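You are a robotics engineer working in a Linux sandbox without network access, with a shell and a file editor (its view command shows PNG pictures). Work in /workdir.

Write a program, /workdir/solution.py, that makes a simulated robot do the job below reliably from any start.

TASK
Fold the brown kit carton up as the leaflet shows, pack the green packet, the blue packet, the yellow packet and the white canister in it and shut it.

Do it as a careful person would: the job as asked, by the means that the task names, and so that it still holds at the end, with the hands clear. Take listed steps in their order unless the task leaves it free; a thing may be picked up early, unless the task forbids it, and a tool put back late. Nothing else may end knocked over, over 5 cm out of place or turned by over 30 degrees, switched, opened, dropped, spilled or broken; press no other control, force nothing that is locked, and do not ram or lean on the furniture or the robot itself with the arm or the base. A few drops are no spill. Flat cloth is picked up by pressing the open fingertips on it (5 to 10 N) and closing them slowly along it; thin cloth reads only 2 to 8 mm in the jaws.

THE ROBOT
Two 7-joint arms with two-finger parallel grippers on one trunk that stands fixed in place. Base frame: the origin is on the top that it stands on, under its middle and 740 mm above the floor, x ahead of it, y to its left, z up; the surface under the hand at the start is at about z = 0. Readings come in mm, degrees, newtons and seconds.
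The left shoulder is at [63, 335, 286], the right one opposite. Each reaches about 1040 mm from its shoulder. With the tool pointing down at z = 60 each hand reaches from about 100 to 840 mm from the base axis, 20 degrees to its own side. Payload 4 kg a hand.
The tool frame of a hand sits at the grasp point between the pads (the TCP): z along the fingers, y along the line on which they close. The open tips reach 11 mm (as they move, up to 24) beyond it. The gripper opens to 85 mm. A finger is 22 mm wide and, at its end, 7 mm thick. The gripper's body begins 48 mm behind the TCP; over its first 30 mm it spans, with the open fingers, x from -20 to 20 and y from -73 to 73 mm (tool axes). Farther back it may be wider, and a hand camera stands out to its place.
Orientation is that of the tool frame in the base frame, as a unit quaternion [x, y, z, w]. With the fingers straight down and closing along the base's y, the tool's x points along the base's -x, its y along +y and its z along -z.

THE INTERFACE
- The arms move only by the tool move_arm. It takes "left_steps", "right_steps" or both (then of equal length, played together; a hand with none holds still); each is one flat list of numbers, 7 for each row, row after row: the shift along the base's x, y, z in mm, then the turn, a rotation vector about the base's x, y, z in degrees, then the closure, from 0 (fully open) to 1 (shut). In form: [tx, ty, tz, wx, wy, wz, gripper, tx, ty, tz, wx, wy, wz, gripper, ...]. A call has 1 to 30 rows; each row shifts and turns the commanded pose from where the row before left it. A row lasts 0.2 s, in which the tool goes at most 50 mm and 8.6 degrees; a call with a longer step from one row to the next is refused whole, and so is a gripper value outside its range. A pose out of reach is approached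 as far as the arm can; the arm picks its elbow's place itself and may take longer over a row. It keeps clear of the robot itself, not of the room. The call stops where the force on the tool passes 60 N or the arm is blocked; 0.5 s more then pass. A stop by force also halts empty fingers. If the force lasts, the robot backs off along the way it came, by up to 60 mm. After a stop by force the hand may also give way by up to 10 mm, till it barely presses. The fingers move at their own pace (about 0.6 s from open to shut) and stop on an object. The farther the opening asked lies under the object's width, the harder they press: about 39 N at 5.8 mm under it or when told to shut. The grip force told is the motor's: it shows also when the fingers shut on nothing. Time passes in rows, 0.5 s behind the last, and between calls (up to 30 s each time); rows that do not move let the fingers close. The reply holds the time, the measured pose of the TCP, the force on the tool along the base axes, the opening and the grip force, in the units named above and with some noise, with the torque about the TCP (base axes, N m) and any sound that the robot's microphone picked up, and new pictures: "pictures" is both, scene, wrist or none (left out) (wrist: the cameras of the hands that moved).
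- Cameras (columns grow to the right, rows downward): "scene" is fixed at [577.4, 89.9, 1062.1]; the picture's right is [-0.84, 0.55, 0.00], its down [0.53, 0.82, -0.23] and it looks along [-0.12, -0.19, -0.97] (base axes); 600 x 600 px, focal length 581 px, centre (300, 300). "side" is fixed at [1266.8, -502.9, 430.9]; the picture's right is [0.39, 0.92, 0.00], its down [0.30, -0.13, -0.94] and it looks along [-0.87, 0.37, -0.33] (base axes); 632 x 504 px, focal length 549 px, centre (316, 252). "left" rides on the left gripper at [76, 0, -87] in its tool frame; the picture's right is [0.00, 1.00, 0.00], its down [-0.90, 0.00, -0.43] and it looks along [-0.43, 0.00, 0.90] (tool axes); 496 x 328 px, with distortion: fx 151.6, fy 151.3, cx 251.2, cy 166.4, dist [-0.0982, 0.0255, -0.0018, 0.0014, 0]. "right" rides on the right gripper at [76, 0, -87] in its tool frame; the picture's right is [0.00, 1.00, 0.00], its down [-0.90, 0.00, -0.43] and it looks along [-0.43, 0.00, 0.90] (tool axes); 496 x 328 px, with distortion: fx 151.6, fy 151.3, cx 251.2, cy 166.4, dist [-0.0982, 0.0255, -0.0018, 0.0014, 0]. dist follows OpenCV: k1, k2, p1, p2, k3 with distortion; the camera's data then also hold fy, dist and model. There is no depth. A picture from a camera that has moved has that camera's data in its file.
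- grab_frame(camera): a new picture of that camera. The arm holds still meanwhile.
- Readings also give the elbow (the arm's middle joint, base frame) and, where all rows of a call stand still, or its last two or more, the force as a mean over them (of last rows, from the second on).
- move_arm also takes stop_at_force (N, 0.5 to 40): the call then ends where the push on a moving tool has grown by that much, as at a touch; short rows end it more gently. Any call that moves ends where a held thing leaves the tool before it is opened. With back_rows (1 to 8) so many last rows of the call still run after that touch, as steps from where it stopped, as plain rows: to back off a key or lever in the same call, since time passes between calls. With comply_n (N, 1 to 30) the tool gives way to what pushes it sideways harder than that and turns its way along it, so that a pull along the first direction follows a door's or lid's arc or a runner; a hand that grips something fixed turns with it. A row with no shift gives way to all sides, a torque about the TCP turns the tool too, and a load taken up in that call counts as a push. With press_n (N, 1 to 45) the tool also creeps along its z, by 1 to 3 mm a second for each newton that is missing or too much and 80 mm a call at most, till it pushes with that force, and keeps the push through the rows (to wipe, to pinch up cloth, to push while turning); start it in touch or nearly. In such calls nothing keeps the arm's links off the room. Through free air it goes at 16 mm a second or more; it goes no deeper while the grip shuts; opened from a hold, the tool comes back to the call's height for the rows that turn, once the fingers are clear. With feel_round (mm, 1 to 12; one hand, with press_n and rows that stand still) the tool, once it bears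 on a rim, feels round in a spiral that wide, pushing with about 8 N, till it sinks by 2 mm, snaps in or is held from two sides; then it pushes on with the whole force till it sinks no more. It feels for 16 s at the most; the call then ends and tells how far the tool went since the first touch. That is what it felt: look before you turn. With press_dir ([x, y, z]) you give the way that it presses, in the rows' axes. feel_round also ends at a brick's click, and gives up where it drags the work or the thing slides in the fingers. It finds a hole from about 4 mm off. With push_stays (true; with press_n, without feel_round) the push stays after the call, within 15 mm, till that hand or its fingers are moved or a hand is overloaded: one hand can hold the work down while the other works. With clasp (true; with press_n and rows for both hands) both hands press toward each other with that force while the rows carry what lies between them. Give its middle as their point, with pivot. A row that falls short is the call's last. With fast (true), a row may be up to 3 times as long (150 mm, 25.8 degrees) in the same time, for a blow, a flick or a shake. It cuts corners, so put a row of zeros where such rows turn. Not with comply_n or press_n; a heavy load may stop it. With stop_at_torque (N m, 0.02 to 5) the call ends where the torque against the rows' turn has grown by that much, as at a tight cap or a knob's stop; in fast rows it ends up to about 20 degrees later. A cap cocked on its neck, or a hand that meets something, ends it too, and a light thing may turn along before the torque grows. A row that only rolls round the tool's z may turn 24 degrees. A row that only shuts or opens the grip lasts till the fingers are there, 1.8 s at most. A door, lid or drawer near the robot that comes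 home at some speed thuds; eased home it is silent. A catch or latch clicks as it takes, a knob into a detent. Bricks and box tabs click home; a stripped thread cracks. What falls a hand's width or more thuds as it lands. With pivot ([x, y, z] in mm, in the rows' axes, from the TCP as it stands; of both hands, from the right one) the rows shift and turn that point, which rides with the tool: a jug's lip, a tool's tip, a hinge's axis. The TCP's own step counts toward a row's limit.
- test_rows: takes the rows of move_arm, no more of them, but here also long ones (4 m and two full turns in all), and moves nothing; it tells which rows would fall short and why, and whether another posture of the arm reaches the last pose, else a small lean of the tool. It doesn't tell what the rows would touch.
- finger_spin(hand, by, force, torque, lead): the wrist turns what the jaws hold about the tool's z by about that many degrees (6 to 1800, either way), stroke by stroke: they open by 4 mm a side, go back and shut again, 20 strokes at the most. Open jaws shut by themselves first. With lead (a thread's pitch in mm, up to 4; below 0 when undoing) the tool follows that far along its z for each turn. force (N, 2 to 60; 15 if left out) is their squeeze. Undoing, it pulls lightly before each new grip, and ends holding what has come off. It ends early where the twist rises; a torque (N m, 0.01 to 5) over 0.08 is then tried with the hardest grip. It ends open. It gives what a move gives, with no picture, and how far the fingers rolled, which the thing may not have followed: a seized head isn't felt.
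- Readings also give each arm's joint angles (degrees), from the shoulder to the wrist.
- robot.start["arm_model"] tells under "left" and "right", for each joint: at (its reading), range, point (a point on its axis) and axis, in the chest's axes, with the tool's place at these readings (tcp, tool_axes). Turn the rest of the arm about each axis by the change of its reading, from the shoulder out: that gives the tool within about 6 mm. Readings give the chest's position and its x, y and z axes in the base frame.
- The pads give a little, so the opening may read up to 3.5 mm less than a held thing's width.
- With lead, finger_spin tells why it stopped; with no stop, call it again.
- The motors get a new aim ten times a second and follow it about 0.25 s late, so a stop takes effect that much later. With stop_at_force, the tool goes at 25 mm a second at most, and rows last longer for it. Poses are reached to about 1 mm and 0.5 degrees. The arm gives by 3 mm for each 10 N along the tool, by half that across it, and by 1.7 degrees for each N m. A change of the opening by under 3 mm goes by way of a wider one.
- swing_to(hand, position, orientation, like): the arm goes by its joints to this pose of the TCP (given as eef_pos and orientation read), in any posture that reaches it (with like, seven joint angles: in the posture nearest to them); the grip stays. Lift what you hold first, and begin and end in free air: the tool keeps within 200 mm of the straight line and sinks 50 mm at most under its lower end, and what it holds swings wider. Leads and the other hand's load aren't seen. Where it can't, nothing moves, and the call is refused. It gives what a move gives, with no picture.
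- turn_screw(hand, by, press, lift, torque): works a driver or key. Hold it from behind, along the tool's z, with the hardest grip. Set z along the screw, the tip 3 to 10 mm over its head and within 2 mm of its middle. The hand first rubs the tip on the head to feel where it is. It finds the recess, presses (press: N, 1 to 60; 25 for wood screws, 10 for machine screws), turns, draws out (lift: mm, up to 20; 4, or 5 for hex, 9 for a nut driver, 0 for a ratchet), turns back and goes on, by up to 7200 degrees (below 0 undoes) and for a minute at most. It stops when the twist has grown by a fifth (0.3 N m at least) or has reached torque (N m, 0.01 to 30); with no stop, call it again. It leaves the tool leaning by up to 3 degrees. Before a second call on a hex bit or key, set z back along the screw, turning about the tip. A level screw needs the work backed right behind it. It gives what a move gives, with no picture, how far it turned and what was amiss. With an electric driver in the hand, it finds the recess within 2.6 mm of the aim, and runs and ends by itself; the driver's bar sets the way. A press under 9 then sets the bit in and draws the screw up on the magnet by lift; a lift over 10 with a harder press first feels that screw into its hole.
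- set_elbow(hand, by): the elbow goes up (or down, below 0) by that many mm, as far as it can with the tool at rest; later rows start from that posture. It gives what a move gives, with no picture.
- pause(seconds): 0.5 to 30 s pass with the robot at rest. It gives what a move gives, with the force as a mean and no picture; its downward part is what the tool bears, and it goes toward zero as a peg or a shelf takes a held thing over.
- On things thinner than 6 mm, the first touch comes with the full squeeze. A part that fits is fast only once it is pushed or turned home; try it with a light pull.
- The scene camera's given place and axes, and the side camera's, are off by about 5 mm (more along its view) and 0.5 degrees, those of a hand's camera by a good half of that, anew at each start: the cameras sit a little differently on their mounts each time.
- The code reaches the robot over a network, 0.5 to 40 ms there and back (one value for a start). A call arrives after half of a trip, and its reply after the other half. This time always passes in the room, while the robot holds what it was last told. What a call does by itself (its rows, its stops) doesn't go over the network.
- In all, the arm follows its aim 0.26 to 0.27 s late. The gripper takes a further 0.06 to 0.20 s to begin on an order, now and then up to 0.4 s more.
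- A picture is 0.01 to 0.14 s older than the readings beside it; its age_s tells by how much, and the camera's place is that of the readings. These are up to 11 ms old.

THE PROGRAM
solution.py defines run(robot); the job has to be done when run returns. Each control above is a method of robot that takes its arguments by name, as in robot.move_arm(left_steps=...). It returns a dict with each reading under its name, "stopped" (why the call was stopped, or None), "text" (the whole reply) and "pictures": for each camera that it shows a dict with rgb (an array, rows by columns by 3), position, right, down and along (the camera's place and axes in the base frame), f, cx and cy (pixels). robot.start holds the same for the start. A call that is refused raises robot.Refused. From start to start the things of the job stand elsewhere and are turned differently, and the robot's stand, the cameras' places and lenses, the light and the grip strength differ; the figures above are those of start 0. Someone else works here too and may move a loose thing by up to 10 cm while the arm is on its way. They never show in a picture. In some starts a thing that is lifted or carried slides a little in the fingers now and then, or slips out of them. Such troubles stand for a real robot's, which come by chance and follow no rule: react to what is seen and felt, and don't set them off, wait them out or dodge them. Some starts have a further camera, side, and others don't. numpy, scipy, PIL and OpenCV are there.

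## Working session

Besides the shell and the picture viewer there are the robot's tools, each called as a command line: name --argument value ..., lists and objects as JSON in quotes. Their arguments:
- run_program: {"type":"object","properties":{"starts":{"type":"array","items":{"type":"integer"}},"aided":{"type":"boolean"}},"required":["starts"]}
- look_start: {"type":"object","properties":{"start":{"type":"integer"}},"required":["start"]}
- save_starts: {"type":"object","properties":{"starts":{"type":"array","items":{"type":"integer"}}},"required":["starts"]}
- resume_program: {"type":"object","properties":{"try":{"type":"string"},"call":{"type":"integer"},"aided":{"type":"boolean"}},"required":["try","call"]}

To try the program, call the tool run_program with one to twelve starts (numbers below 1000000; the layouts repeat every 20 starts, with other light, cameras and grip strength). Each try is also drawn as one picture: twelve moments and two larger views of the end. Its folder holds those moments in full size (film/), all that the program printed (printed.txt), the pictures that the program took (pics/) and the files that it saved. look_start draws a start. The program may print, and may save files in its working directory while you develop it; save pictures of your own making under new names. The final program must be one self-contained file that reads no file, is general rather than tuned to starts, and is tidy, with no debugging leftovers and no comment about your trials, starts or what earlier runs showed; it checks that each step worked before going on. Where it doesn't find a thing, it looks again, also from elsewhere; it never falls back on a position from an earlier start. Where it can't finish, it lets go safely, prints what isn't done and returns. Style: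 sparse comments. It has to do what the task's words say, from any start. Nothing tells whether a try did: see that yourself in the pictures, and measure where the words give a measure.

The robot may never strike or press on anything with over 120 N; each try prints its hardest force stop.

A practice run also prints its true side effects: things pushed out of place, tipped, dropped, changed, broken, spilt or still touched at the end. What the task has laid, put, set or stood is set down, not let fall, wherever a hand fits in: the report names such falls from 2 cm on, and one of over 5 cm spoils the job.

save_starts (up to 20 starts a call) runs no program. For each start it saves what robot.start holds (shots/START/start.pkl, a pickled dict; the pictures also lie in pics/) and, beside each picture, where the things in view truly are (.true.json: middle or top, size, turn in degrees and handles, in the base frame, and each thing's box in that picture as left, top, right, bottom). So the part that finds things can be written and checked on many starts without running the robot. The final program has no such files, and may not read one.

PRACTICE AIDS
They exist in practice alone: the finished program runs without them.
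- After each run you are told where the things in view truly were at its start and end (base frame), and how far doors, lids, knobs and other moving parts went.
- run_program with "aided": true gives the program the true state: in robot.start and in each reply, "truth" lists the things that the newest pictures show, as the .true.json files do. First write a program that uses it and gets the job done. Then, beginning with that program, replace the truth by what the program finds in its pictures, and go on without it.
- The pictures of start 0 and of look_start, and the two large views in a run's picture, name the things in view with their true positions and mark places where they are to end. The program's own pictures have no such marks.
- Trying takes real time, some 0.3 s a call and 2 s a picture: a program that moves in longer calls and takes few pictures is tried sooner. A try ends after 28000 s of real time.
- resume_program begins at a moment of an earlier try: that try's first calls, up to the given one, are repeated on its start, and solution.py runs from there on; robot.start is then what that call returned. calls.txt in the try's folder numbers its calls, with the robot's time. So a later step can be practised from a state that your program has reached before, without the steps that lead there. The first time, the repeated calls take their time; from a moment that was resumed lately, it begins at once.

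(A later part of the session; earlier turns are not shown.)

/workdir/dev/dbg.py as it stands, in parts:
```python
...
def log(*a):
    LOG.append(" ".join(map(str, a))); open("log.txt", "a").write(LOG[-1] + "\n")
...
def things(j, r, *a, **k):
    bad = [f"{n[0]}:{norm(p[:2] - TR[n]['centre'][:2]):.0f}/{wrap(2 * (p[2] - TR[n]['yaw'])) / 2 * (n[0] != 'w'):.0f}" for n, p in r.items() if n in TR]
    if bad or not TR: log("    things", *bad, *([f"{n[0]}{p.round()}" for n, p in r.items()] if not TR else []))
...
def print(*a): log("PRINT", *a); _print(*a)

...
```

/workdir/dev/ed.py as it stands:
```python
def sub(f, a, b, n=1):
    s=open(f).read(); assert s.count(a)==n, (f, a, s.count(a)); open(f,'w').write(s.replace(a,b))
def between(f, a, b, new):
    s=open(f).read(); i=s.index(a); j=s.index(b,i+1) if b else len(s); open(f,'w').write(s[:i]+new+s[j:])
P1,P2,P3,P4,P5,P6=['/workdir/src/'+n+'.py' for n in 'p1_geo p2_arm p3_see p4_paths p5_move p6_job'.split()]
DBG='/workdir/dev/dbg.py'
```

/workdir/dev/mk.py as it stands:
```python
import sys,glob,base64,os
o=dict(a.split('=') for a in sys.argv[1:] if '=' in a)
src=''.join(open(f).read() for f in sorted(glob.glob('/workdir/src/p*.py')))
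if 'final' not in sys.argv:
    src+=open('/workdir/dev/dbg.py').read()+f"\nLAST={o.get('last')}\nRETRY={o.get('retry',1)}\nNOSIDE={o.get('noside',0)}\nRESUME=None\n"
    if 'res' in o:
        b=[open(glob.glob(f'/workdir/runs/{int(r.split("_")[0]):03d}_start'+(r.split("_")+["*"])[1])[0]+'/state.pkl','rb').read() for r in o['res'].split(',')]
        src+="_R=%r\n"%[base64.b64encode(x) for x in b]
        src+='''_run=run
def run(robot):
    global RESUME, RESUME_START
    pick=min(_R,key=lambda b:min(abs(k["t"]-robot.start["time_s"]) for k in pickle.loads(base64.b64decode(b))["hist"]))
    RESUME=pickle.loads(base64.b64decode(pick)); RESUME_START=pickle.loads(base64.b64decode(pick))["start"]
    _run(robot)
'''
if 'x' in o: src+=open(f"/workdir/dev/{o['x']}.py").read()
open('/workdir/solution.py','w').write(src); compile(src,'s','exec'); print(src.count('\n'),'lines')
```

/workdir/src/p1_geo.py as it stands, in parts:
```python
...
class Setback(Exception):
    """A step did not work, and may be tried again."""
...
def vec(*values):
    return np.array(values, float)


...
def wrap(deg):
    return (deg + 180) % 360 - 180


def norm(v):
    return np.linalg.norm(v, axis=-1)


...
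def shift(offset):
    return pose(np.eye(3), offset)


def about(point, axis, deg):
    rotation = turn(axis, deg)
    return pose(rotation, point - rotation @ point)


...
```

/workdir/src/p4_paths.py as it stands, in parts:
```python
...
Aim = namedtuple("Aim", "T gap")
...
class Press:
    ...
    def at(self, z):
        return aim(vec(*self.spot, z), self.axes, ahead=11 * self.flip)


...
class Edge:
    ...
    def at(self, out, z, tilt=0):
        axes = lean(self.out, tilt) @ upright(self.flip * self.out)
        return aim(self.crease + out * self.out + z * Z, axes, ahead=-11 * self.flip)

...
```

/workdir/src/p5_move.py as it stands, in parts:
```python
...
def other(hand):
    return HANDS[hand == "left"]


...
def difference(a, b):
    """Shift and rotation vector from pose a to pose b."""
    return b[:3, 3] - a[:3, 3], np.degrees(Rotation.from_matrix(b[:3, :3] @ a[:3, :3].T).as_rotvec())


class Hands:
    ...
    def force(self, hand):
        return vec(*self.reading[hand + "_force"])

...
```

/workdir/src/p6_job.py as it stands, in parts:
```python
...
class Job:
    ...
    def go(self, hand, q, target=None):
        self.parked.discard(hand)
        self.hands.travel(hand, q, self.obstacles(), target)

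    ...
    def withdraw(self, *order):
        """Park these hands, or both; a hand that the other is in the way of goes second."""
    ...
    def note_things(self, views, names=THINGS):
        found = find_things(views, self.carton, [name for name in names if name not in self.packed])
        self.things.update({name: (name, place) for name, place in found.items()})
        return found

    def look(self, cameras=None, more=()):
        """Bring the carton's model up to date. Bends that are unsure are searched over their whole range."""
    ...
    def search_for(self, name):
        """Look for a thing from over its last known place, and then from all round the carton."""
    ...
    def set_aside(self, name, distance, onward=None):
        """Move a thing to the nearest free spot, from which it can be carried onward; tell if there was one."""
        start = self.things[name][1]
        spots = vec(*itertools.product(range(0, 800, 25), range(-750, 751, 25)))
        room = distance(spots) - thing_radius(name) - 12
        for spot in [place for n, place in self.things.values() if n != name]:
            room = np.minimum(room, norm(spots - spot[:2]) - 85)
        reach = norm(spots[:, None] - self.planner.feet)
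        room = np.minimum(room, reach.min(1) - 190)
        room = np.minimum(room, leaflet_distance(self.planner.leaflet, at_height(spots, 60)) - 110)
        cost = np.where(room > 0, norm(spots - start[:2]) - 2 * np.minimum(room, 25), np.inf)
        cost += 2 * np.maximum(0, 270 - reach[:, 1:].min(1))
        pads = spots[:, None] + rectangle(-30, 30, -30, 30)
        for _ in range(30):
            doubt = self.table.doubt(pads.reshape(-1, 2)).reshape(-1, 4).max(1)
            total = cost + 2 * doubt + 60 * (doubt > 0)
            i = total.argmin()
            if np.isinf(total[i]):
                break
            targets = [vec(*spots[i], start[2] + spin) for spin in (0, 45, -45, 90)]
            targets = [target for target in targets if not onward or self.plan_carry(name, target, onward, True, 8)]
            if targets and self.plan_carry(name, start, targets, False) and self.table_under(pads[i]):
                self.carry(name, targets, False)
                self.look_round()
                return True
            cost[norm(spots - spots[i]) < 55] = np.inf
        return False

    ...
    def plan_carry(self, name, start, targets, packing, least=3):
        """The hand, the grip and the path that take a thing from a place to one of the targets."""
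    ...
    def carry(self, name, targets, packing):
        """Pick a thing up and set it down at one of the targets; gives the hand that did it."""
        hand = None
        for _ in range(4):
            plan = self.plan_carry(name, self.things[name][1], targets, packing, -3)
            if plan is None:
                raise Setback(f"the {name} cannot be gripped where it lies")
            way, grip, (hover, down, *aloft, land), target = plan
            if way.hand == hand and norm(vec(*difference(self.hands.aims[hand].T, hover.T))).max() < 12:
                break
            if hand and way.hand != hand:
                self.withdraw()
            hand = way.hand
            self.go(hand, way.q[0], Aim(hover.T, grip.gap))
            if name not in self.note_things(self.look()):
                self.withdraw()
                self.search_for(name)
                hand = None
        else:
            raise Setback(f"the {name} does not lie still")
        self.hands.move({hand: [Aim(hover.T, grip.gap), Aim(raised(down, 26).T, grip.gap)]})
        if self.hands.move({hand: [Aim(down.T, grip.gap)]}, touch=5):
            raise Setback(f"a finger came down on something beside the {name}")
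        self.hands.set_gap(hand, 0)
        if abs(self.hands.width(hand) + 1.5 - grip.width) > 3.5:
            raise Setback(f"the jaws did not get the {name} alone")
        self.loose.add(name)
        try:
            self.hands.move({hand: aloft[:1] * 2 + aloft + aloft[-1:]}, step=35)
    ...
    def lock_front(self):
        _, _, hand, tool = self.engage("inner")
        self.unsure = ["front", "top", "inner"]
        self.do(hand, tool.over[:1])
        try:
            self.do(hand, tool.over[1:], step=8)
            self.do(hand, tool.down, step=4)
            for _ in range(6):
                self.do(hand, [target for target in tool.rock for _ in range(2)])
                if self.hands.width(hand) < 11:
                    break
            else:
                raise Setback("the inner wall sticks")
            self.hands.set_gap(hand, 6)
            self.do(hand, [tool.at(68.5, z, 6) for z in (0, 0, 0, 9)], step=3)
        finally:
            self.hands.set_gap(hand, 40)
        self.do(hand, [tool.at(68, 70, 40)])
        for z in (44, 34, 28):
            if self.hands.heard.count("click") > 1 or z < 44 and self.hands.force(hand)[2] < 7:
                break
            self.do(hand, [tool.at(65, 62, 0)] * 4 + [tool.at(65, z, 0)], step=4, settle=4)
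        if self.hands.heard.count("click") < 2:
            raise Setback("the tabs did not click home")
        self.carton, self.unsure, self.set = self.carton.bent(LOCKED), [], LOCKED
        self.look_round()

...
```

```bash
cd /workdir; for d in runs/062*; do echo == $d; awk '/^SEAT /{f=1} f{print} /^SEATED/{f=0}' $d/log.txt | grep -v "^  !" | sed -E 's/q3.*q6 [0-9-]+//; s/ w0\.[0-9]//' | grep -vE " 1[01][0-9]\.[0-9 ]\] F" | cut -c1-140; done; awk '/STEP 1[67]/{f=1} f' runs/062_start529/log.txt | grep -v "      do" | head -40 | cut -c1-150
```

```text
== runs/062_start512
SEAT 0 fr=89.5 to=80.4 in=98.6 ba=0.0 li=-0.0 fl=None [-1.  2.  2.]
      do 310 r [65.3 -0.5 61.8] F [-0.  0. -0.]  fr=89.5 to=80.4 in=98.6 ba=0.0 li=-0.0 fl=None [-1.  2.  2.]
      do 315 r [67.3  0.  52.2] F [-2. -2. 17.]  fr=89.4 to=81.6 in=97.5 ba=-1.0 li=-0.1 fl=None [-1.  2.  3.]
      do 321 r [65.1  0.1 61.4] F [ 0. -0.  0.]  fr=89.5 to=81.9 in=97.2 ba=-0.0 li=0.0 fl=None [-1.  2.  2.]
      do 331 r [64.8  0.6 61.6] F [ 1. -1. -0.]  fr=89.5 to=81.9 in=97.2 ba=-0.0 li=0.0 fl=None [-1.  2.  2.]
      do 336 r [67.4  0.7 52.1] F [-2. -2. 17.]  fr=89.4 to=81.9 in=97.2 ba=-0.9 li=-0.0 fl=None [-1.  2.  4.]
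      do 342 r [64.3  0.1 61.3] F [-1.  0.  0.]  fr=89.5 to=82.0 in=97.1 ba=-0.0 li=0.0 fl=None [-1.  2.  2.]
SEATED fr=89.5 to=82.0 in=97.1 ba=-0.0 li=0.0 fl=None [-1.  2.  2.]
SEAT 0 fr=89.5 to=82.4 in=96.7 ba=87.5 li=93.1 fl=86.5 [0. 1. 2.]
      do 679 l [65.6  0.1 61.6] F [ 0.  1. -0.]  fr=89.5 to=82.4 in=96.7 ba=87.5 li=93.1 fl=86.5 [0. 1. 2.]
      do 684 l [66.   0.2 52.1] F [-2. -3.  8.]  fr=89.4 to=82.4 in=96.7 ba=87.4 li=93.1 fl=86.5 [0. 1. 2.]
      do 690 l [65.6 -0.3 62.1] F [0. 0. 0.]  fr=89.5 to=82.4 in=96.7 ba=87.4 li=93.1 fl=86.5 [0. 1. 2.]
      do 700 l [65.9 -0.1 62.1] F [-1.  0. -1.]  fr=89.5 to=82.4 in=96.7 ba=87.4 li=93.1 fl=86.5 [0. 1. 2.]
      do 705 l [67.1  0.1 51.9] F [-2. -4. 15.]  fr=89.4 to=82.7 in=96.7 ba=87.4 li=93.1 fl=86.2 [0. 1. 2.]
      do 711 l [65.3 -0.1 62.3] F [ 0.  0. -0.]  fr=89.5 to=82.9 in=96.7 ba=87.4 li=93.1 fl=86.0 [0. 1. 2.]
      do 721 l [65.3 -0.9 61.8] F [ 1. -0.  0.]  fr=89.5 to=82.9 in=96.7 ba=87.4 li=93.1 fl=86.0 [0. 1. 2.]
      do 726 l [66.9 -0.2 51.9] F [-3. -5. 15.]  fr=89.5 to=83.2 in=96.7 ba=87.4 li=93.1 fl=85.6 [0. 1. 3.]
      do 732 l [66.1 -0.1 61.9] F [-1.  1. -0.]  fr=89.5 to=83.6 in=96.7 ba=87.4 li=93.1 fl=85.3 [1. 2. 2.]
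SEATED fr=89.5 to=83.6 in=96.7 ba=87.4 li=93.1 fl=85.3 [1. 2. 2.]
== runs/062_start513
SEAT 0 fr=89.4 to=88.8 in=90.4 ba=87.4 li=93.2 fl=86.4 [0. 0. 2.]
      do 688 l [66.3 -0.9 61.9] F [ 1.  0. -0.]  fr=89.4 to=88.8 in=90.4 ba=87.4 li=93.2 fl=86.4 [0. 0. 2.]
      do 693 l [66.5  0.6 51.5] F [-1. -2.  6.]  fr=89.4 to=88.8 in=90.4 ba=87.4 li=93.2 fl=86.4 [0. 0. 2.]
      do 699 l [66.3  0.7 61.8] F [ 1. -0.  1.]  fr=89.4 to=88.8 in=90.4 ba=87.4 li=93.2 fl=86.4 [0. 0. 2.]
      do 709 l [65.7 -0.  61.9] F [-0. -0.  0.]  fr=89.4 to=88.8 in=90.4 ba=87.4 li=93.2 fl=86.4 [0. 0. 2.]
      do 714 l [66.9  0.9 51.4] F [-2. -3. 11.]  fr=89.4 to=88.8 in=90.4 ba=87.4 li=93.2 fl=86.4 [0. 0. 2.]
      do 720 l [65.9  0.3 61.9] F [-1.  0. -1.]  fr=89.4 to=88.8 in=90.4 ba=87.4 li=93.2 fl=86.4 [0. 0. 2.]
      do 730 l [65.7 -0.7 61.1] F [ 0.  0. -0.]  fr=89.4 to=88.8 in=90.4 ba=87.4 li=93.2 fl=86.4 [0. 0. 2.]
      do 735 l [67.1  0.3 51.4] F [-2. -4. 13.]  fr=89.4 to=88.8 in=90.4 ba=87.4 li=93.2 fl=86.4 [-0.  1.  3.]
      do 741 l [66.2  0.1 61.6] F [ 0. -0. -0.]  fr=89.4 to=88.9 in=90.4 ba=87.4 li=93.1 fl=86.4 [1. 2. 2.]
SEATED fr=89.4 to=88.9 in=90.4 ba=87.4 li=93.1 fl=86.4 [1. 2. 2.]
== runs/062_start515
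SEAT 1 fr=89.5 to=81.0 in=98.0 ba=0.0 li=-0.0 fl=0.0 [-1. -0.  2.]
      do 323 l [64.9  0.4 63.1] F [-1. -0.  0.]  fr=89.5 to=81.0 in=98.0 ba=0.0 li=-0.0 fl=0.0 [-1. -0.  2.]
      do 327 l [66.3  0.5 52.2] F [-2.  6. 16.]  fr=89.4 to=82.5 in=96.6 ba=-0.8 li=-0.0 fl=0.0 [-1. -0.  2.]
      do 332 l [65.8  0.7 62.9] F [ 1.  1. -0.]  fr=89.5 to=82.8 in=96.3 ba=-0.1 li=-0.0 fl=0.0 [-2. -1.  2.]
      do 340 l [65.3  0.3 62.5] F [ 1. -0. -0.]  fr=89.5 to=82.8 in=96.3 ba=-0.1 li=-0.0 fl=0.0 [-2. -1.  2.]
      do 344 l [66.  -0.6 51.7] F [-1.  4. 18.]  fr=89.5 to=83.2 in=95.9 ba=-0.2 li=-0.0 fl=0.0 [-2. -1.  2.]
      do 349 l [65.4  0.1 61.8] F [ 0.  1. -0.]  fr=89.4 to=84.3 in=94.8 ba=-0.1 li=-0.0 fl=0.0 [-2. -1.  2.]
SEATED fr=89.4 to=84.3 in=94.8 ba=-0.1 li=-0.0 fl=0.0 [-2. -1.  2.]
SEAT 0 fr=89.5 to=86.1 in=94.4 ba=87.5 li=94.0 fl=84.2 [1. 1. 2.]
      do 701 l [65.3 -0.4 61.9] F [ 0.  1. -0.]  fr=89.5 to=86.1 in=94.4 ba=87.5 li=94.0 fl=84.2 [1. 1. 2.]
      do 705 l [65.9  0.7 51.7] F [-3. -3.  8.]  fr=89.5 to=86.1 in=94.4 ba=87.5 li=94.0 fl=84.2 [1. 1. 2.]
      do 710 l [66.6 -0.3 62.2] F [-1. -0.  0.]  fr=89.5 to=86.1 in=94.4 ba=87.5 li=94.0 fl=84.2 [1. 1. 2.]
      do 718 l [66.3  0.5 62.2] F [ 1.  0. -0.]  fr=89.5 to=86.1 in=94.4 ba=87.5 li=94.0 fl=84.2 [1. 1. 2.]
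      do 722 l [66.   1.  51.7] F [-3. -4. 15.]  fr=89.5 to=86.1 in=94.4 ba=87.5 li=94.0 fl=84.2 [2. 1. 2.]
      do 727 l [66.3 -0.5 62.6] F [0. 1. 0.]  fr=89.5 to=86.1 in=94.4 ba=87.5 li=94.0 fl=84.2 [1. 2. 2.]
      do 735 l [66.6  0.2 61.5] F [-0. -1. -0.]  fr=89.5 to=86.1 in=94.4 ba=87.5 li=94.0 fl=84.2 [1. 2. 2.]
      do 739 l [67.9  0.2 51.7] F [-3. -4. 14.]  fr=89.5 to=86.1 in=94.4 ba=87.5 li=94.0 fl=84.2 [1. 2. 3.]
      do 744 l [65.4  0.3 62.1] F [-0. -0.  0.]  fr=89.5 to=86.2 in=94.3 ba=87.5 li=94.0 fl=84.2 [2. 3. 2.]
SEATED fr=89.5 to=86.2 in=94.3 ba=87.5 li=94.0 fl=84.2 [2. 3. 2.]
== runs/062_start517
SEAT 2 fr=89.5 to=80.4 in=98.6 ba=87.4 li=92.9 fl=86.8 [-1.  1.  2.]
      do 648 r [65.  -0.6 66.4] F [ 0. -1. -1.]  fr=89.5 to=80.4 in=98.6 ba=87.4 li=92.9 fl=86.8 [-1.  1.  2.]
      do 652 r [65.3  0.9 55.7] F [-1. -1. 15.]  fr=89.6 to=81.7 in=98.6 ba=87.4 li=93.0 fl=85.5 [-1.  1.  2.]
      do 657 r [65.7  0.1 65.7] F [-0.  1. -0.]  fr=89.5 to=81.8 in=98.6 ba=87.4 li=93.0 fl=85.3 [-1.  1.  2.]
      do 665 r [65.9  0.1 66.9] F [ 1. -0. -0.]  fr=89.5 to=81.8 in=98.6 ba=87.4 li=93.0 fl=85.3 [-1.  1.  2.]
      do 669 r [65.7  0.8 54.4] F [-1. -1. 26.]  fr=89.5 to=90.0 in=90.5 ba=87.4 li=93.3 fl=85.0 [-1.  1.  2.]
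      do 674 r [66.3 -0.2 65.7] F [ 0.  1. -0.]  fr=89.5 to=90.7 in=89.9 ba=87.4 li=93.3 fl=85.0 [-1.  1.  2.]
      do 682 r [66.8 -0.7 66.4] F [0. 0. 0.]  fr=89.5 to=90.7 in=89.9 ba=87.4 li=93.3 fl=85.0 [-1.  1.  2.]
      do 686 r [65.9  0.4 54.8] F [ 1. -3. 25.]  fr=89.6 to=91.1 in=89.4 ba=87.4 li=93.3 fl=85.0 [-1.  1.  2.]
      do 691 r [65.6 -0.4 65.7] F [-1. -0.  1.]  fr=89.5 to=91.4 in=89.1 ba=87.4 li=93.3 fl=85.0 [-0.  1.  2.]
SEATED fr=89.5 to=91.4 in=89.1 ba=87.4 li=93.3 fl=85.0 [-0.  1.  2.]
== runs/062_start518
SEAT 0 fr=89.5 to=80.2 in=98.9 ba=87.4 li=92.5 fl=87.1 [-0.  0.  2.]
      do 654 l [66.7 -0.4 60.9] F [0. 0. 0.]  fr=89.5 to=80.2 in=98.9 ba=87.4 li=92.5 fl=87.1 [-0.  0.  2.]
      do 659 l [67.1  0.9 52.1] F [-2. -4.  9.]  fr=89.5 to=80.3 in=98.9 ba=87.4 li=92.5 fl=87.0 [-0.  0.  2.]
      do 665 l [66.4  0.4 62.8] F [ 0. -1.  0.]  fr=89.5 to=80.3 in=98.9 ba=87.4 li=92.5 fl=87.0 [-0.  0.  2.]
      do 675 l [64.5 -0.1 62.9] F [-0. -1.  1.]  fr=89.5 to=80.3 in=98.9 ba=87.4 li=92.5 fl=87.0 [-0.  0.  2.]
      do 680 l [66.4  1.  52.3] F [-3. -3. 14.]  fr=89.5 to=81.0 in=98.9 ba=87.4 li=92.5 fl=86.3 [-0.  0.  2.]
      do 686 l [66.3 -0.5 62. ] F [ 1. -0.  0.]  fr=89.6 to=81.5 in=98.9 ba=87.4 li=92.5 fl=85.8 [-1.  1.  2.]
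      do 696 l [65.  -0.3 60.6] F [-0. -0. -1.]  fr=89.6 to=81.5 in=98.9 ba=87.4 li=92.5 fl=85.8 [-1.  1.  2.]
      do 701 l [65.8  0.3 52.1] F [-2. -3. 14.]  fr=89.5 to=81.6 in=98.9 ba=87.4 li=92.5 fl=85.8 [-1.  1.  2.]
      do 707 l [66.8 -0.7 62.3] F [ 0.  0. -0.]  fr=89.6 to=81.6 in=98.8 ba=87.4 li=92.5 fl=85.8 [0. 2. 2.]
SEATED fr=89.6 to=81.6 in=98.8 ba=87.4 li=92.5 fl=85.8 [0. 2. 2.]
== runs/062_start529
SEAT 0 fr=89.5 to=81.5 in=97.5 ba=88.0 li=92.1 fl=87.6 [-0.  0.  2.]
      do 633 r [66.5 -0.5 61.7] F [-1.  0. -0.]  fr=89.5 to=81.5 in=97.5 ba=88.0 li=92.1 fl=87.6 [-0.  0.  2.]
      do 637 r [65.1 -0.2 52.3] F [-0. -4. 12.]  fr=89.5 to=82.3 in=97.5 ba=88.0 li=92.2 fl=86.8 [-0.  0.  2.]
      do 642 r [66.4  0.  61.7] F [-0. -0.  0.]  fr=89.5 to=82.3 in=97.5 ba=88.0 li=92.3 fl=86.7 [-0.  0.  2.]
      do 650 r [65.4 -0.5 62. ] F [-0.  1.  1.]  fr=89.5 to=82.3 in=97.5 ba=88.0 li=92.3 fl=86.7 [-0.  0.  2.]
      do 654 r [65.   0.5 51.3] F [ 1. -4. 22.]  fr=90.5 to=89.3 in=91.2 ba=88.0 li=92.6 fl=85.8 [-0.  0.  2.]
      do 659 r [66.1  0.1 61.8] F [-0. -0. -0.]  fr=89.5 to=89.5 in=91.0 ba=88.0 li=92.7 fl=85.6 [-0.  1.  2.]
      do 667 r [67.1 -1.1 61.2] F [-1. -0.  0.]  fr=89.5 to=89.5 in=91.0 ba=88.0 li=92.7 fl=85.6 [-0.  1.  2.]
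      do 671 r [65.4 -0.  51.3] F [-0. -3. 23.]  fr=90.4 to=89.6 in=91.0 ba=88.0 li=92.8 fl=85.6 [-0.  1.  2.]
      do 676 r [66.3 -0.2 61.7] F [-0. -0.  1.]  fr=89.5 to=89.7 in=90.9 ba=88.0 li=92.8 fl=85.5 [-0.  1.  2.]
SEATED fr=89.5 to=89.7 in=90.9 ba=88.0 li=92.8 fl=85.5 [-0.  1.  2.]
STEP 16 call 511 t=984 real=870 packing the white canister white canister
  514 984s look a0.98 [ 415. -138.  255.] err [ 0.7 -1.5 -0.1] fl=45/47 e-+=100/87
    things w:0/0
  carry white canister [ 374.9 -523.8    0. ] [ 380.4 -156.8  254.9]
  519 992s look a0.99 [ 416. -139.  255.] err [ 0.9 -1.1 -0.1]
    things w:1/0
  523 996s look a0.98 [ 416. -139.  255.] err [ 0.8 -0.9 -0. ]
    things w:0/0
  527 999s look a0.98 [ 416. -139.  255.] err [ 0.8 -0.9 -0.1]
    things w:0/0
  531 1003s look a0.99 [ 416. -139.  255.] err [ 0.8 -0.9 -0.1]
    things w:1/0
PRINT Setback: the white canister does not lie still
  535 1009s look a0.98 [ 416. -138.  255.] err [ 0.5 -1.4 -0.1]
    things w:1/0
  carry white canister [ 375.  -524.6    0. ] [ 380.5 -156.6  254.9]
  539 1016s look a0.99 [ 416. -139.  255.] err [ 1.  -1.  -0.1]
    things w:0/0
  543 1019s look a0.99 [ 416. -139.  255.] err [ 0.9 -0.9 -0. ] e-+=103/87
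    things w:0/0
  ! 547 move_arm ['stopped in row 17 (right hand): the held thing left the tool; the commanded pose is now the measured one']
PRINT Setback: the white canister slipped out
  553 1038s look a0.97 [ 415. -138.  255.] err [ 0.6 -1.7 -0.1]
    things w:0/0
  carry white canister [ 389.2 -382.     0. ] [ 380.2 -156.7  254.9]
  558 1046s look a0.99 [ 417. -137.  255.] err [-0.4 -0.5 -0. ]
    things w:1/0
  ! 564 move_arm ["stopped in row 1 (right hand): the force on the tool changed by as much as was asked; the commanded pose now lies on the row's line
  568 1062s look a0.96 [ 417. -138.  255.] err [ 0.2 -0.3  0. ] fl=49/47
    things w:1/-0
STEP 17 call 569 t=1065 real=942 shutting the lid
  573 1070s look a0.98 [ 416. -138.  255.] err [-0.  -1.3 -0. ]
  580 1079s look a0.98 [ 416. -139.  255.] err [ 1.2  0.2 -0.3] fl=44/47
  engage right left Tuck F [-0. -0. 16.]
  621 1132s look a0.99 [ 410. -151.  254.] err [ 0.8 -0.4  0.4] ba=87/88 li=108/92 fl=88/88 w+=87/88 w-=90/85 e--=82/89
STEP 18 call 621 t=1132 real=1024 seat2
  624 1132s look a0.99 [ 410. -151.  254.] err [ 0.7 -0.4  0.4]
  629 1144s look a0.98 [ 411. -150.  254.] err [ 0.2 -0.3  0.4]
SEAT 0 fr=89.5 to=81.5 in=97.5 ba=88.0 li=92.1 fl=87.6 [-0.  0.  2.]
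SEATED fr=89.5 to=89.7 in=90.9 ba=88.0 li=92.8 fl=85.5 [-0.  1.  2.]
```

```bash
cd /workdir; python3 - <<'E'
import glob,re,numpy as np
for f in sorted(glob.glob('runs/0[56]*/log.txt')):
    L=open(f).read().split('\n'); out=[]
    for i,l in enumerate(L):
        m=re.search(r'Setback: (the jaws did not get the|a finger came down on something beside the) (\w+ (packet|canister))',l)
        if m:
            def pos(ls):
                return [np.array(re.search(r'\[(.*?)\]',x)[1].split(),float) for x in ls if x.startswith('  carry '+m[2])]
            a=pos(L[:i]); b=pos(L[i:])
            out.append((m[1][:8],m[2][:5],[ (np.linalg.norm(x[:2]-a[-1][:2]).round(), round(x[2]-a[-1][2])) for x in b[:1]]))
    if out: print(f[5:18],out)
E
ls runs/062_start518/pics | wc -l; grep -n -B9 -A8 "did not get" runs/062_start518/log.txt | cut -c1-140
```

```text
051_start0/lo [('the jaws', 'white', [(np.float64(95.0), 0)])]
051_start18/l [('the jaws', 'blue ', [(np.float64(1.0), 0)])]
055_start215/ [('the jaws', 'blue ', [(np.float64(53.0), 0)])]
058_start202/ [('the jaws', 'yello', [(np.float64(73.0), 0)])]
060_start411/ [('the jaws', 'white', [(np.float64(0.0), 0)])]
060_start412/ [('the jaws', 'blue ', [(np.float64(92.0), 10)])]
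060_start413/ [('the jaws', 'white', [(np.float64(59.0), 0)])]
060_start415/ [('a finger', 'blue ', [(np.float64(1.0), 0)])]
060_start416/ [('the jaws', 'yello', [(np.float64(1.0), -1)])]
060_start417/ [('the jaws', 'blue ', [(np.float64(1.0), 0)])]
062_start518/ [('the jaws', 'green', [(np.float64(2.0), 0)])]
728
3-    things g:2/0 b:1/0 y:1/-1 w:0/-0
4-  32 87s survey a0.99 [407. -48.  39.] err [-0.2  0.2 -0.1]
5-  cams scene[ 2.7 -0.8  2.1 -0.5  0.4 -0.2] right[-0.7  0.4  1.9  0.4 -0.2 -0.4] left[-3.2  1.3  0.6  0.1  0.3 -0.1] side[-0.9  2.7 -4.6  
6-STEP 1 call 32 t=87 real=77 folding the sides ('side', 1) 10 79
7-  station [ 445.  -100.    38.9] {'in': 21, 's+': 24, 'fr': 25, 's-': 26, 'e++': 28, 'e-+': 28, 'e+-': 26, 'e--': 26}
8-  carry green packet [ 558.3 -217.8   -3.7] [ 600.  -300.    -3.7]
9-  38 108s look a0.98 [406. -48.  39.] err [-0.4  0.4 -0.1]
10-    things g:1/-0 b:1/1 y:1/-3 w:1/-0
11-      do shut 41 right 0.0
12:PRINT Setback: the jaws did not get the green packet alone
13-  station [ 445.  -100.    38.9] {'in': 21, 's+': 24, 'fr': 25, 's-': 26, 'e++': 28, 'e-+': 28, 'e+-': 26, 'e--': 26}
14-  carry green packet [ 556.6 -217.7   -4. ] [ 600. -300.   -4.]
15-  49 127s look a0.98 [407. -48.  39.] err [-0.4  0.2 -0.1]
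16-    things g:2/-1 b:1/1 y:1/-3 w:1/-0
17-  54 131s look a0.98 [406. -48.  39.] err [-0.6  0.4 -0.1]
18-    things g:1/-1 b:0/1 y:1/-3 w:1/-0
19-      do shut 57 right 37.8
20-  ! 60 move_arm ["stopped in row 2 (right hand): the force on the tool changed by as much as was asked; the commanded pose now lies on th
```

```bash
cd /workdir; cat > tmp/e2.py <<'E'
import sys; sys.path.insert(0,'dev')
from ed import *
sub(P6,'''        for z in (44, 34, 28):
            if self.hands.heard.count("click") > 1 or z < 44 and self.hands.force(hand)[2] < 7:
                break
            self.do(hand, [tool.at(65, 62, 0)] * 4 + [tool.at(65, z, 0)], step=4, settle=4)
''','''        # A firm press on the wall's top seats the tabs fully.
        for z in (40, 34, 29):
            self.do(hand, [tool.at(65, 62, 0)] * 4 + [tool.at(65, z, 0)], step=4, settle=6)
            if not 7 < self.hands.force(hand)[2] < 27:
                break
''')
sub(P6,'''            plan = self.plan_carry(name, self.things[name][1], targets, packing, -3)
            if plan is None:
                raise Setback(f"the {name} cannot be gripped where it lies")
            way, grip, (hover, down, *aloft, land), target = plan
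            if way.hand == hand and norm(vec(*difference(self.hands.aims[hand].T, hover.T))).max() < 12:
                break
            if hand and way.hand != hand:
                self.withdraw()
            hand = way.hand
            self.go(hand, way.q[0], Aim(hover.T, grip.gap))
            if name not in self.note_things(self.look()):
                self.withdraw()
                self.search_for(name)
                hand = None
        else:
            raise Setback(f"the {name} does not lie still")
''','''            start = self.things[name][1]
            plan = self.plan_carry(name, start, targets, packing, -3)
            if plan is None:
                raise Setback(f"the {name} cannot be gripped where it lies")
            way, grip, path, target = plan
            hand = way.hand
            self.withdraw(other(hand))
            self.go(hand, way.q[0], Aim(path[0].T, grip.gap))
            if name in self.note_things(self.look()):
                x, y, yaw = self.things[name][1] - start
                yaw = wrap(2 * yaw) / 2
                if norm(vec(x, y)) < 6 and abs(yaw) < 8:
                    break
            else:
                self.withdraw()
                self.search_for(name)
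        else:
            raise Setback(f"the {name} does not lie still")
        nudge = shift((x, y, 0)) @ about(vec(*start[:2], 0), Z, yaw)
        hover, down, *aloft, land = [Aim(nudge @ key.T, 0) for key in path[:3]] + path[3:]
''')
sub(P6,'''gives the hand that did it."""
        hand = None
''','''gives the hand that did it."""
''')
E
python3 tmp/e2.py; grep -n "def carry(" -A48 src/p6_job.py
cat > dev/x_fail.py <<'E'

_run0 = run
def run(robot):
    kind = int(robot.start["left_eef_pos"][1] * 10) % 4
    log("INJECT", kind)
    n = {"tuck": 0, "rock": 0}
    _tuck, _do = Job.tuck, Job.do
    def tuck(self, front, rear, path):
        n["tuck"] += 1
        if n["tuck"] == 1 and kind in (1, 2):
            _tuck(self, front, rear, path[:2 if kind == 1 else 5]); raise Setback("injected in tuck")
        return _tuck(self, front, rear, path)
    def do(self, hand, path, **how):
        if len(path) == 14 and self.unsure == ["front", "top", "inner"]:
            n["rock"] += 1
            if n["rock"] == 1 and kind in (2, 3): raise Setback("injected before rock")
        return _do(self, hand, path, **how)
    Job.tuck, Job.do = tuck, do
    _run0(robot)
E
python3 dev/mk.py noside=1 x=x_fail
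```

```text
462:    def carry(self, name, targets, packing):
463-        """Pick a thing up and set it down at one of the targets; gives the hand that did it."""
464-        for _ in range(4):
465-            start = self.things[name][1]
466-            plan = self.plan_carry(name, start, targets, packing, -3)
467-            if plan is None:
468-                raise Setback(f"the {name} cannot be gripped where it lies")
469-            way, grip, path, target = plan
470-            hand = way.hand
471-            self.withdraw(other(hand))
472-            self.go(hand, way.q[0], Aim(path[0].T, grip.gap))
473-            if name in self.note_things(self.look()):
474-                x, y, yaw = self.things[name][1] - start
475-                yaw = wrap(2 * yaw) / 2
476-                if norm(vec(x, y)) < 6 and abs(yaw) < 8:
477-                    break
478-            else:
479-                self.withdraw()
480-                self.search_for(name)
481-        else:
482-            raise Setback(f"the {name} does not lie still")
483-        nudge = shift((x, y, 0)) @ about(vec(*start[:2], 0), Z, yaw)
484-        hover, down, *aloft, land = [Aim(nudge @ key.T, 0) for key in path[:3]] + path[3:]
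485-        self.hands.move({hand: [Aim(hover.T, grip.gap), Aim(raised(down, 26).T, grip.gap)]})
486-        if self.hands.move({hand: [Aim(down.T, grip.gap)]}, touch=5):
487-            raise Setback(f"a finger came down on something beside the {name}")
488-        self.hands.set_gap(hand, 0)
489-        if abs(self.hands.width(hand) + 1.5 - grip.width) > 3.5:
490-            raise Setback(f"the jaws did not get the {name} alone")
491-        self.loose.add(name)
492-        try:
493-            self.hands.move({hand: aloft[:1] * 2 + aloft + aloft[-1:]}, step=35)
494-            if self.hands.width(hand) < grip.width - 8:
495-                raise Setback(f"the {name} slipped out")
496-            self.hands.move({hand: [raised(land, 28)]})
497-        finally:
498-            if self.hands.width(hand) > 8:
499-                T = self.hands.aims[hand].T
500-                self.hands.move({hand: [raised(Aim(T, 0), land.T[2, 3] - 4 - T[2, 3])]}, touch=3)
501-                self.hands.set_gap(hand, self.hands.width(hand) + 11)
502-        self.loose.remove(name)
503-        self.things[name] = name, target
504-        self.rise(hand)
505-        return hand
506-
507-    def is_inside(self, name, place):
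508-        x, y, _ = np.abs(apply(np.linalg.inv(self.carton.frame), thing_corners(name, place))).max(0)
509-        return x < 70 and y < 84
510-
2086 lines
```

run_program --starts '[520,523,524,530,532,533,534,535,536,537,538,539]' --aided true

```text
start 520: the program ran to its end; ended at 1089 s after 579 calls; force stops 0; side effects: none; picture: runs/063_start520/film.png
truly, at the start (base frame, mm): brown kit carton middle [366.0, -76.0, 2.0], turned 119.0 degrees; green packet middle [631.0, -161.0, 9.0], turned -58.0 degrees; brown kit carton inside top [365.0, -77.0, 3.0], turned 119.0 degrees; blue packet middle [534.0, -259.0, 9.0], turned -150.0 degrees; yellow packet middle [137.0, 8.0, 9.0], turned -48.0 degrees; white canister middle [191.0, 129.0, 9.0], turned -45.0 degrees; brown kit carton right front ear middle [396.0, 73.0, 2.0], turned to -0.0 degrees (shut 90.0, open 0.0); brown kit carton inner wall middle [499.0, -3.0, 2.0], turned to -0.0 degrees (shut 90.0, open 0.0); brown kit carton wall top middle [475.0, -16.0, 2.0], turned to -0.0 degrees (shut 90.0, open 0.0); carton leaflet middle [444.0, -523.0, 133.0], turned 140.0 degrees; brown kit carton front wall middle [451.0, -30.0, 2.0], turned to -0.0 degrees (shut 90.0, open 0.0); brown kit carton right side middle [310.0, 26.0, 2.0], turned to 0.0 degrees (shut 90.0, open 0.0); brown kit carton left back ear middle [338.0, -224.0, 2.0], turned to 0.0 degrees (shut 90.0, open 0.0); brown kit carton left side middle [422.0, -178.0, 2.0], turned to 0.0 degrees (shut 90.0, open 0.0); brown kit carton left front ear middle [508.0, -131.0, 2.0], turned to -0.0 degrees (shut 90.0, open 0.0); brown kit carton left lid wing middle [251.0, -260.0, 2.0], turned to 0.0 degrees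 (shut 90.0, open 0.0)
truly, at the end (base frame, mm): brown kit carton middle [411.0, -153.0, 2.0], turned -13.0 degrees; green packet middle [447.0, -132.0, 12.0], turned -103.0 degrees; brown kit carton inside top [411.0, -152.0, 3.0], turned -13.0 degrees; blue packet middle [387.0, -116.0, 12.0], turned -102.0 degrees; yellow packet middle [429.0, -192.0, 12.0], turned -103.0 degrees; white canister middle [376.0, -175.0, 12.0], turned -58.0 degrees; carton leaflet middle [444.0, -523.0, 133.0], turned 140.0 degrees
truly, parts that move: brown kit carton right front ear turns from 90 (shut) to 0 (open) degrees: -0 at the start, -21.2 to 153.1 on the way, 89.6 at the end; brown kit carton inner wall turns from 90 (shut) to 0 (open) degrees: -0 at the start, -0.8 to 101.9 on the way, 90.4 at the end; brown kit carton wall top turns from 90 (shut) to 0 (open) degrees: -0 at the start, -0 to 97.8 on the way, 88.8 at the end; brown kit carton front wall turns from 90 (shut) to 0 (open) degrees: -0 at the start, -0 to 91.1 on the way, 89.4 at the end; brown kit carton right side turns from 90 (shut) to 0 (open) degrees: 0 at the start, 0 to 143.7 on the way, 89.3 at the end; brown kit carton left back ear turns from 90 (shut) to 0 (open) degrees: 0 at the start, -12.1 to 152.9 on the way, 89.4 at the end; brown kit carton left side turns from 90 (shut) to 0 (open) degrees: 0 at the start, 0 to 140.4 on the way, 89.3 at the end; brown kit carton left front ear turns from 90 (shut) to 0 (open) degrees: -0 at the start, -12.1 to 153.9 on the way, 89.6 at the end
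Setback: injected before rock
END call 579 real 1555 fr=89 to=89 in=90 ba=87 li=93 fl=86 s+=89 w+=88 e++=90 e-+=89 s-=89 w-=86 e+-=90 e--=89

start 523: the program ran to its end; ended at 1510 s after 856 calls; force stops 0; side effects: none; picture: runs/063_start523/film.png
truly, at the start (base frame, mm): brown kit carton middle [258.0, -338.0, 2.0], turned 62.0 degrees; green packet middle [324.0, -636.0, 9.0], turned -26.0 degrees; brown kit carton inside top [257.0, -337.0, 3.0], turned 62.0 degrees; blue packet middle [168.0, -624.0, 9.0], turned 34.0 degrees; yellow packet middle [324.0, -75.0, 9.0], turned -64.0 degrees; white canister middle [308.0, -170.0, 9.0], turned -74.0 degrees; brown kit carton left front ear middle [289.0, -486.0, 2.0], turned to -0.0 degrees (shut 90.0, open 0.0); brown kit carton inner wall middle [392.0, -410.0, 2.0], turned to -0.0 degrees (shut 90.0, open 0.0); brown kit carton wall top middle [367.0, -397.0, 2.0], turned to -0.0 degrees (shut 90.0, open 0.0); brown kit carton right back ear middle [229.0, -190.0, 2.0], turned to 0.0 degrees (shut 90.0, open 0.0); brown kit carton right side middle [314.0, -236.0, 2.0], turned to 0.0 degrees (shut 90.0, open 0.0); brown kit carton front wall middle [343.0, -384.0, 2.0], turned to -0.0 degrees (shut 90.0, open 0.0); brown kit carton right lid wing middle [141.0, -154.0, 2.0], turned to 0.0 degrees (shut 90.0, open 0.0); brown kit carton right front ear middle [399.0, -282.0, 2.0], turned to -0.0 degrees (shut 90.0, open 0.0); brown kit carton left side middle [203.0, -440.0, 2.0], turned to 0.0 degrees (shut 90.0, open 0.0); brown kit carton back wall middle [174.0, -292.0, 2.0], turned to -0.0 degrees (shut 90.0, open 0.0)
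truly, at the end (base frame, mm): 
truly, parts that move: brown kit carton left front ear turns from 90 (shut) to 0 (open) degrees: -0 at the start, -21.2 to 153.5 on the way, 89.6 at the end; brown kit carton inner wall turns from 90 (shut) to 0 (open) degrees: -0 at the start, -0.9 to 107.9 on the way, 89.4 at the end; brown kit carton wall top turns from 90 (shut) to 0 (open) degrees: -0 at the start, -0.1 to 97.5 on the way, 89.7 at the end; brown kit carton right back ear turns from 90 (shut) to 0 (open) degrees: 0 at the start, -13.6 to 152.5 on the way, 89.4 at the end; brown kit carton right side turns from 90 (shut) to 0 (open) degrees: 0 at the start, 0 to 141.1 on the way, 89.5 at the end; brown kit carton front wall turns from 90 (shut) to 0 (open) degrees: -0 at the start, -0 to 91.4 on the way, 89.4 at the end; brown kit carton right lid wing turns from 90 (shut) to 0 (open) degrees: 0 at the start, 0 to 151.2 on the way, 87.9 at the end; brown kit carton right front ear turns from 90 (shut) to 0 (open) degrees: -0 at the start, -13.6 to 151.6 on the way, 89.6 at the end
Setback: injected before rock
Setback: injected in tuck
END call 856 real 1910 fr=89 to=90 in=89 ba=87 li=93 fl=87 s+=90 w+=88 e++=90 e-+=89 s-=89 w-=88 e+-=90 e--=89

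start 524: the program ran to its end; ended at 1328 s after 781 calls; force stops 0; side effects: none; picture: runs/063_start524/film.png
truly, at the start (base frame, mm): brown kit carton middle [237.0, -229.0, 2.0], turned 59.0 degrees; green packet middle [311.0, -458.0, 9.0], turned -121.0 degrees; brown kit carton inside top [236.0, -228.0, 3.0], turned 59.0 degrees; blue packet middle [176.0, -436.0, 9.0], turned -70.0 degrees; yellow packet middle [297.0, -19.0, 9.0], turned 155.0 degrees; white canister middle [273.0, 42.0, 9.0], turned 87.0 degrees; brown kit carton left front ear middle [261.0, -379.0, 2.0], turned to -0.0 degrees (shut 90.0, open 0.0); brown kit carton inner wall middle [367.0, -307.0, 2.0], turned to -0.0 degrees (shut 90.0, open 0.0); brown kit carton wall top middle [344.0, -293.0, 2.0], turned to -0.0 degrees (shut 90.0, open 0.0); brown kit carton right front ear middle [380.0, -180.0, 2.0], turned to -0.0 degrees (shut 90.0, open 0.0); brown kit carton front wall middle [320.0, -279.0, 2.0], turned to -0.0 degrees (shut 90.0, open 0.0); brown kit carton left side middle [177.0, -329.0, 2.0], turned to 0.0 degrees (shut 90.0, open 0.0); brown kit carton right side middle [297.0, -130.0, 2.0], turned to 0.0 degrees (shut 90.0, open 0.0)
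truly, at the end (base frame, mm): brown kit carton inside top [304.0, 232.0, 3.0], turned -150.0 degrees; brown kit carton wall top middle [269.0, 293.0, 51.0], turned to 90.5 degrees (shut 90.0, open 0.0); brown kit carton front wall middle [267.0, 296.0, 26.0], turned to 89.4 degrees (shut 90.0, open 0.0); brown kit carton inner wall middle [271.0, 289.0, 26.0], turned to 88.7 degrees (shut 90.0, open 0.0); brown kit carton left side middle [383.0, 279.0, 26.0], turned to 89.5 degrees (shut 90.0, open 0.0)
truly, parts that move: brown kit carton left front ear turns from 90 (shut) to 0 (open) degrees: -0 at the start, -16.9 to 153.4 on the way, 89.6 at the end; brown kit carton inner wall turns from 90 (shut) to 0 (open) degrees: -0 at the start, -0.9 to 110.1 on the way, 88.7 at the end; brown kit carton wall top turns from 90 (shut) to 0 (open) degrees: -0 at the start, -0 to 98 on the way, 90.5 at the end; brown kit carton right front ear turns from 90 (shut) to 0 (open) degrees: -0 at the start, -14.5 to 151.9 on the way, 89.6 at the end; brown kit carton front wall turns from 90 (shut) to 0 (open) degrees: -0 at the start, -0 to 91.1 on the way, 89.4 at the end; brown kit carton left side turns from 90 (shut) to 0 (open) degrees: 0 at the start, 0 to 142.1 on the way, 89.5 at the end; brown kit carton right side turns from 90 (shut) to 0 (open) degrees: 0 at the start, 0 to 141.5 on the way, 89.6 at the end; brown kit carton back wall turns from 90 (shut) to 0 (open) degrees: -0 at the start, -1.9 to 90.5 on the way, 87.5 at the end
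Setback: the jaws did not get the white canister alone
END call 781 real 1734 fr=89 to=90 in=89 ba=88 li=94 fl=86 s+=90 w+=88 e++=90 e-+=89 s-=90 w-=88 e+-=90 e--=89

start 530: the program ran to its end; ended at 1216 s after 670 calls; force stops 0; side effects: none; picture: runs/063_start530/film.png
truly, at the start (base frame, mm): brown kit carton middle [252.0, -12.0, 2.0], turned -96.0 degrees; green packet middle [184.0, 211.0, 9.0], turned -64.0 degrees; brown kit carton inside top [254.0, -12.0, 3.0], turned -96.0 degrees; blue packet middle [295.0, 233.0, 9.0], turned -148.0 degrees; yellow packet middle [165.0, -237.0, 9.0], turned -78.0 degrees; white canister middle [256.0, -218.0, 9.0], turned 127.0 degrees; carton leaflet middle [488.0, 373.0, 133.0], turned -80.0 degrees; brown kit carton right lid wing middle [431.0, -136.0, 2.0], turned to 0.0 degrees (shut 90.0, open 0.0); brown kit carton left lid wing middle [452.0, 74.0, 2.0], turned to 0.0 degrees (shut 90.0, open 0.0); brown kit carton right back ear middle [336.0, -137.0, 2.0], turned to 0.0 degrees (shut 90.0, open 0.0); brown kit carton left back ear middle [359.0, 94.0, 2.0], turned to 0.0 degrees (shut 90.0, open 0.0); brown kit carton lid flap middle [525.0, -39.0, 2.0], turned to 0.0 degrees (shut 90.0, open 0.0); brown kit carton lid middle [439.0, -30.0, 2.0], turned to -0.0 degrees (shut 90.0, open 0.0); brown kit carton back wall middle [348.0, -22.0, 2.0], turned to -0.0 degrees (shut 90.0, open 0.0); brown kit carton left side middle [263.0, 103.0, 2.0], turned to 0.0 degrees (shut 90.0, open 0.0); brown kit carton right side middle [241.0, -128.0, 2.0], turned to 0.0 degrees (shut 90.0, open 0.0)
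truly, at the end (base frame, mm): carton leaflet middle [488.0, 373.0, 133.0], turned -80.0 degrees
truly, parts that move: brown kit carton right lid wing turns from 90 (shut) to 0 (open) degrees: 0 at the start, 0 to 150.9 on the way, 88 at the end; brown kit carton left lid wing turns from 90 (shut) to 0 (open) degrees: 0 at the start, 0 to 146.1 on the way, 87.7 at the end; brown kit carton right back ear turns from 90 (shut) to 0 (open) degrees: 0 at the start, -12.4 to 154.6 on the way, 89.4 at the end; brown kit carton left back ear turns from 90 (shut) to 0 (open) degrees: 0 at the start, -13.5 to 151.8 on the way, 89.4 at the end; brown kit carton lid flap turns from 90 (shut) to 0 (open) degrees: 0 at the start, 0 to 100.3 on the way, 86.8 at the end; brown kit carton lid turns from 90 (shut) to 0 (open) degrees: -0 at the start, -0.5 to 92.8 on the way, 92.8 at the end; brown kit carton back wall turns from 90 (shut) to 0 (open) degrees: -0 at the start, -0.2 to 90.5 on the way, 87.4 at the end; brown kit carton left side turns from 90 (shut) to 0 (open) degrees: 0 at the start, 0 to 141 on the way, 89.1 at the end
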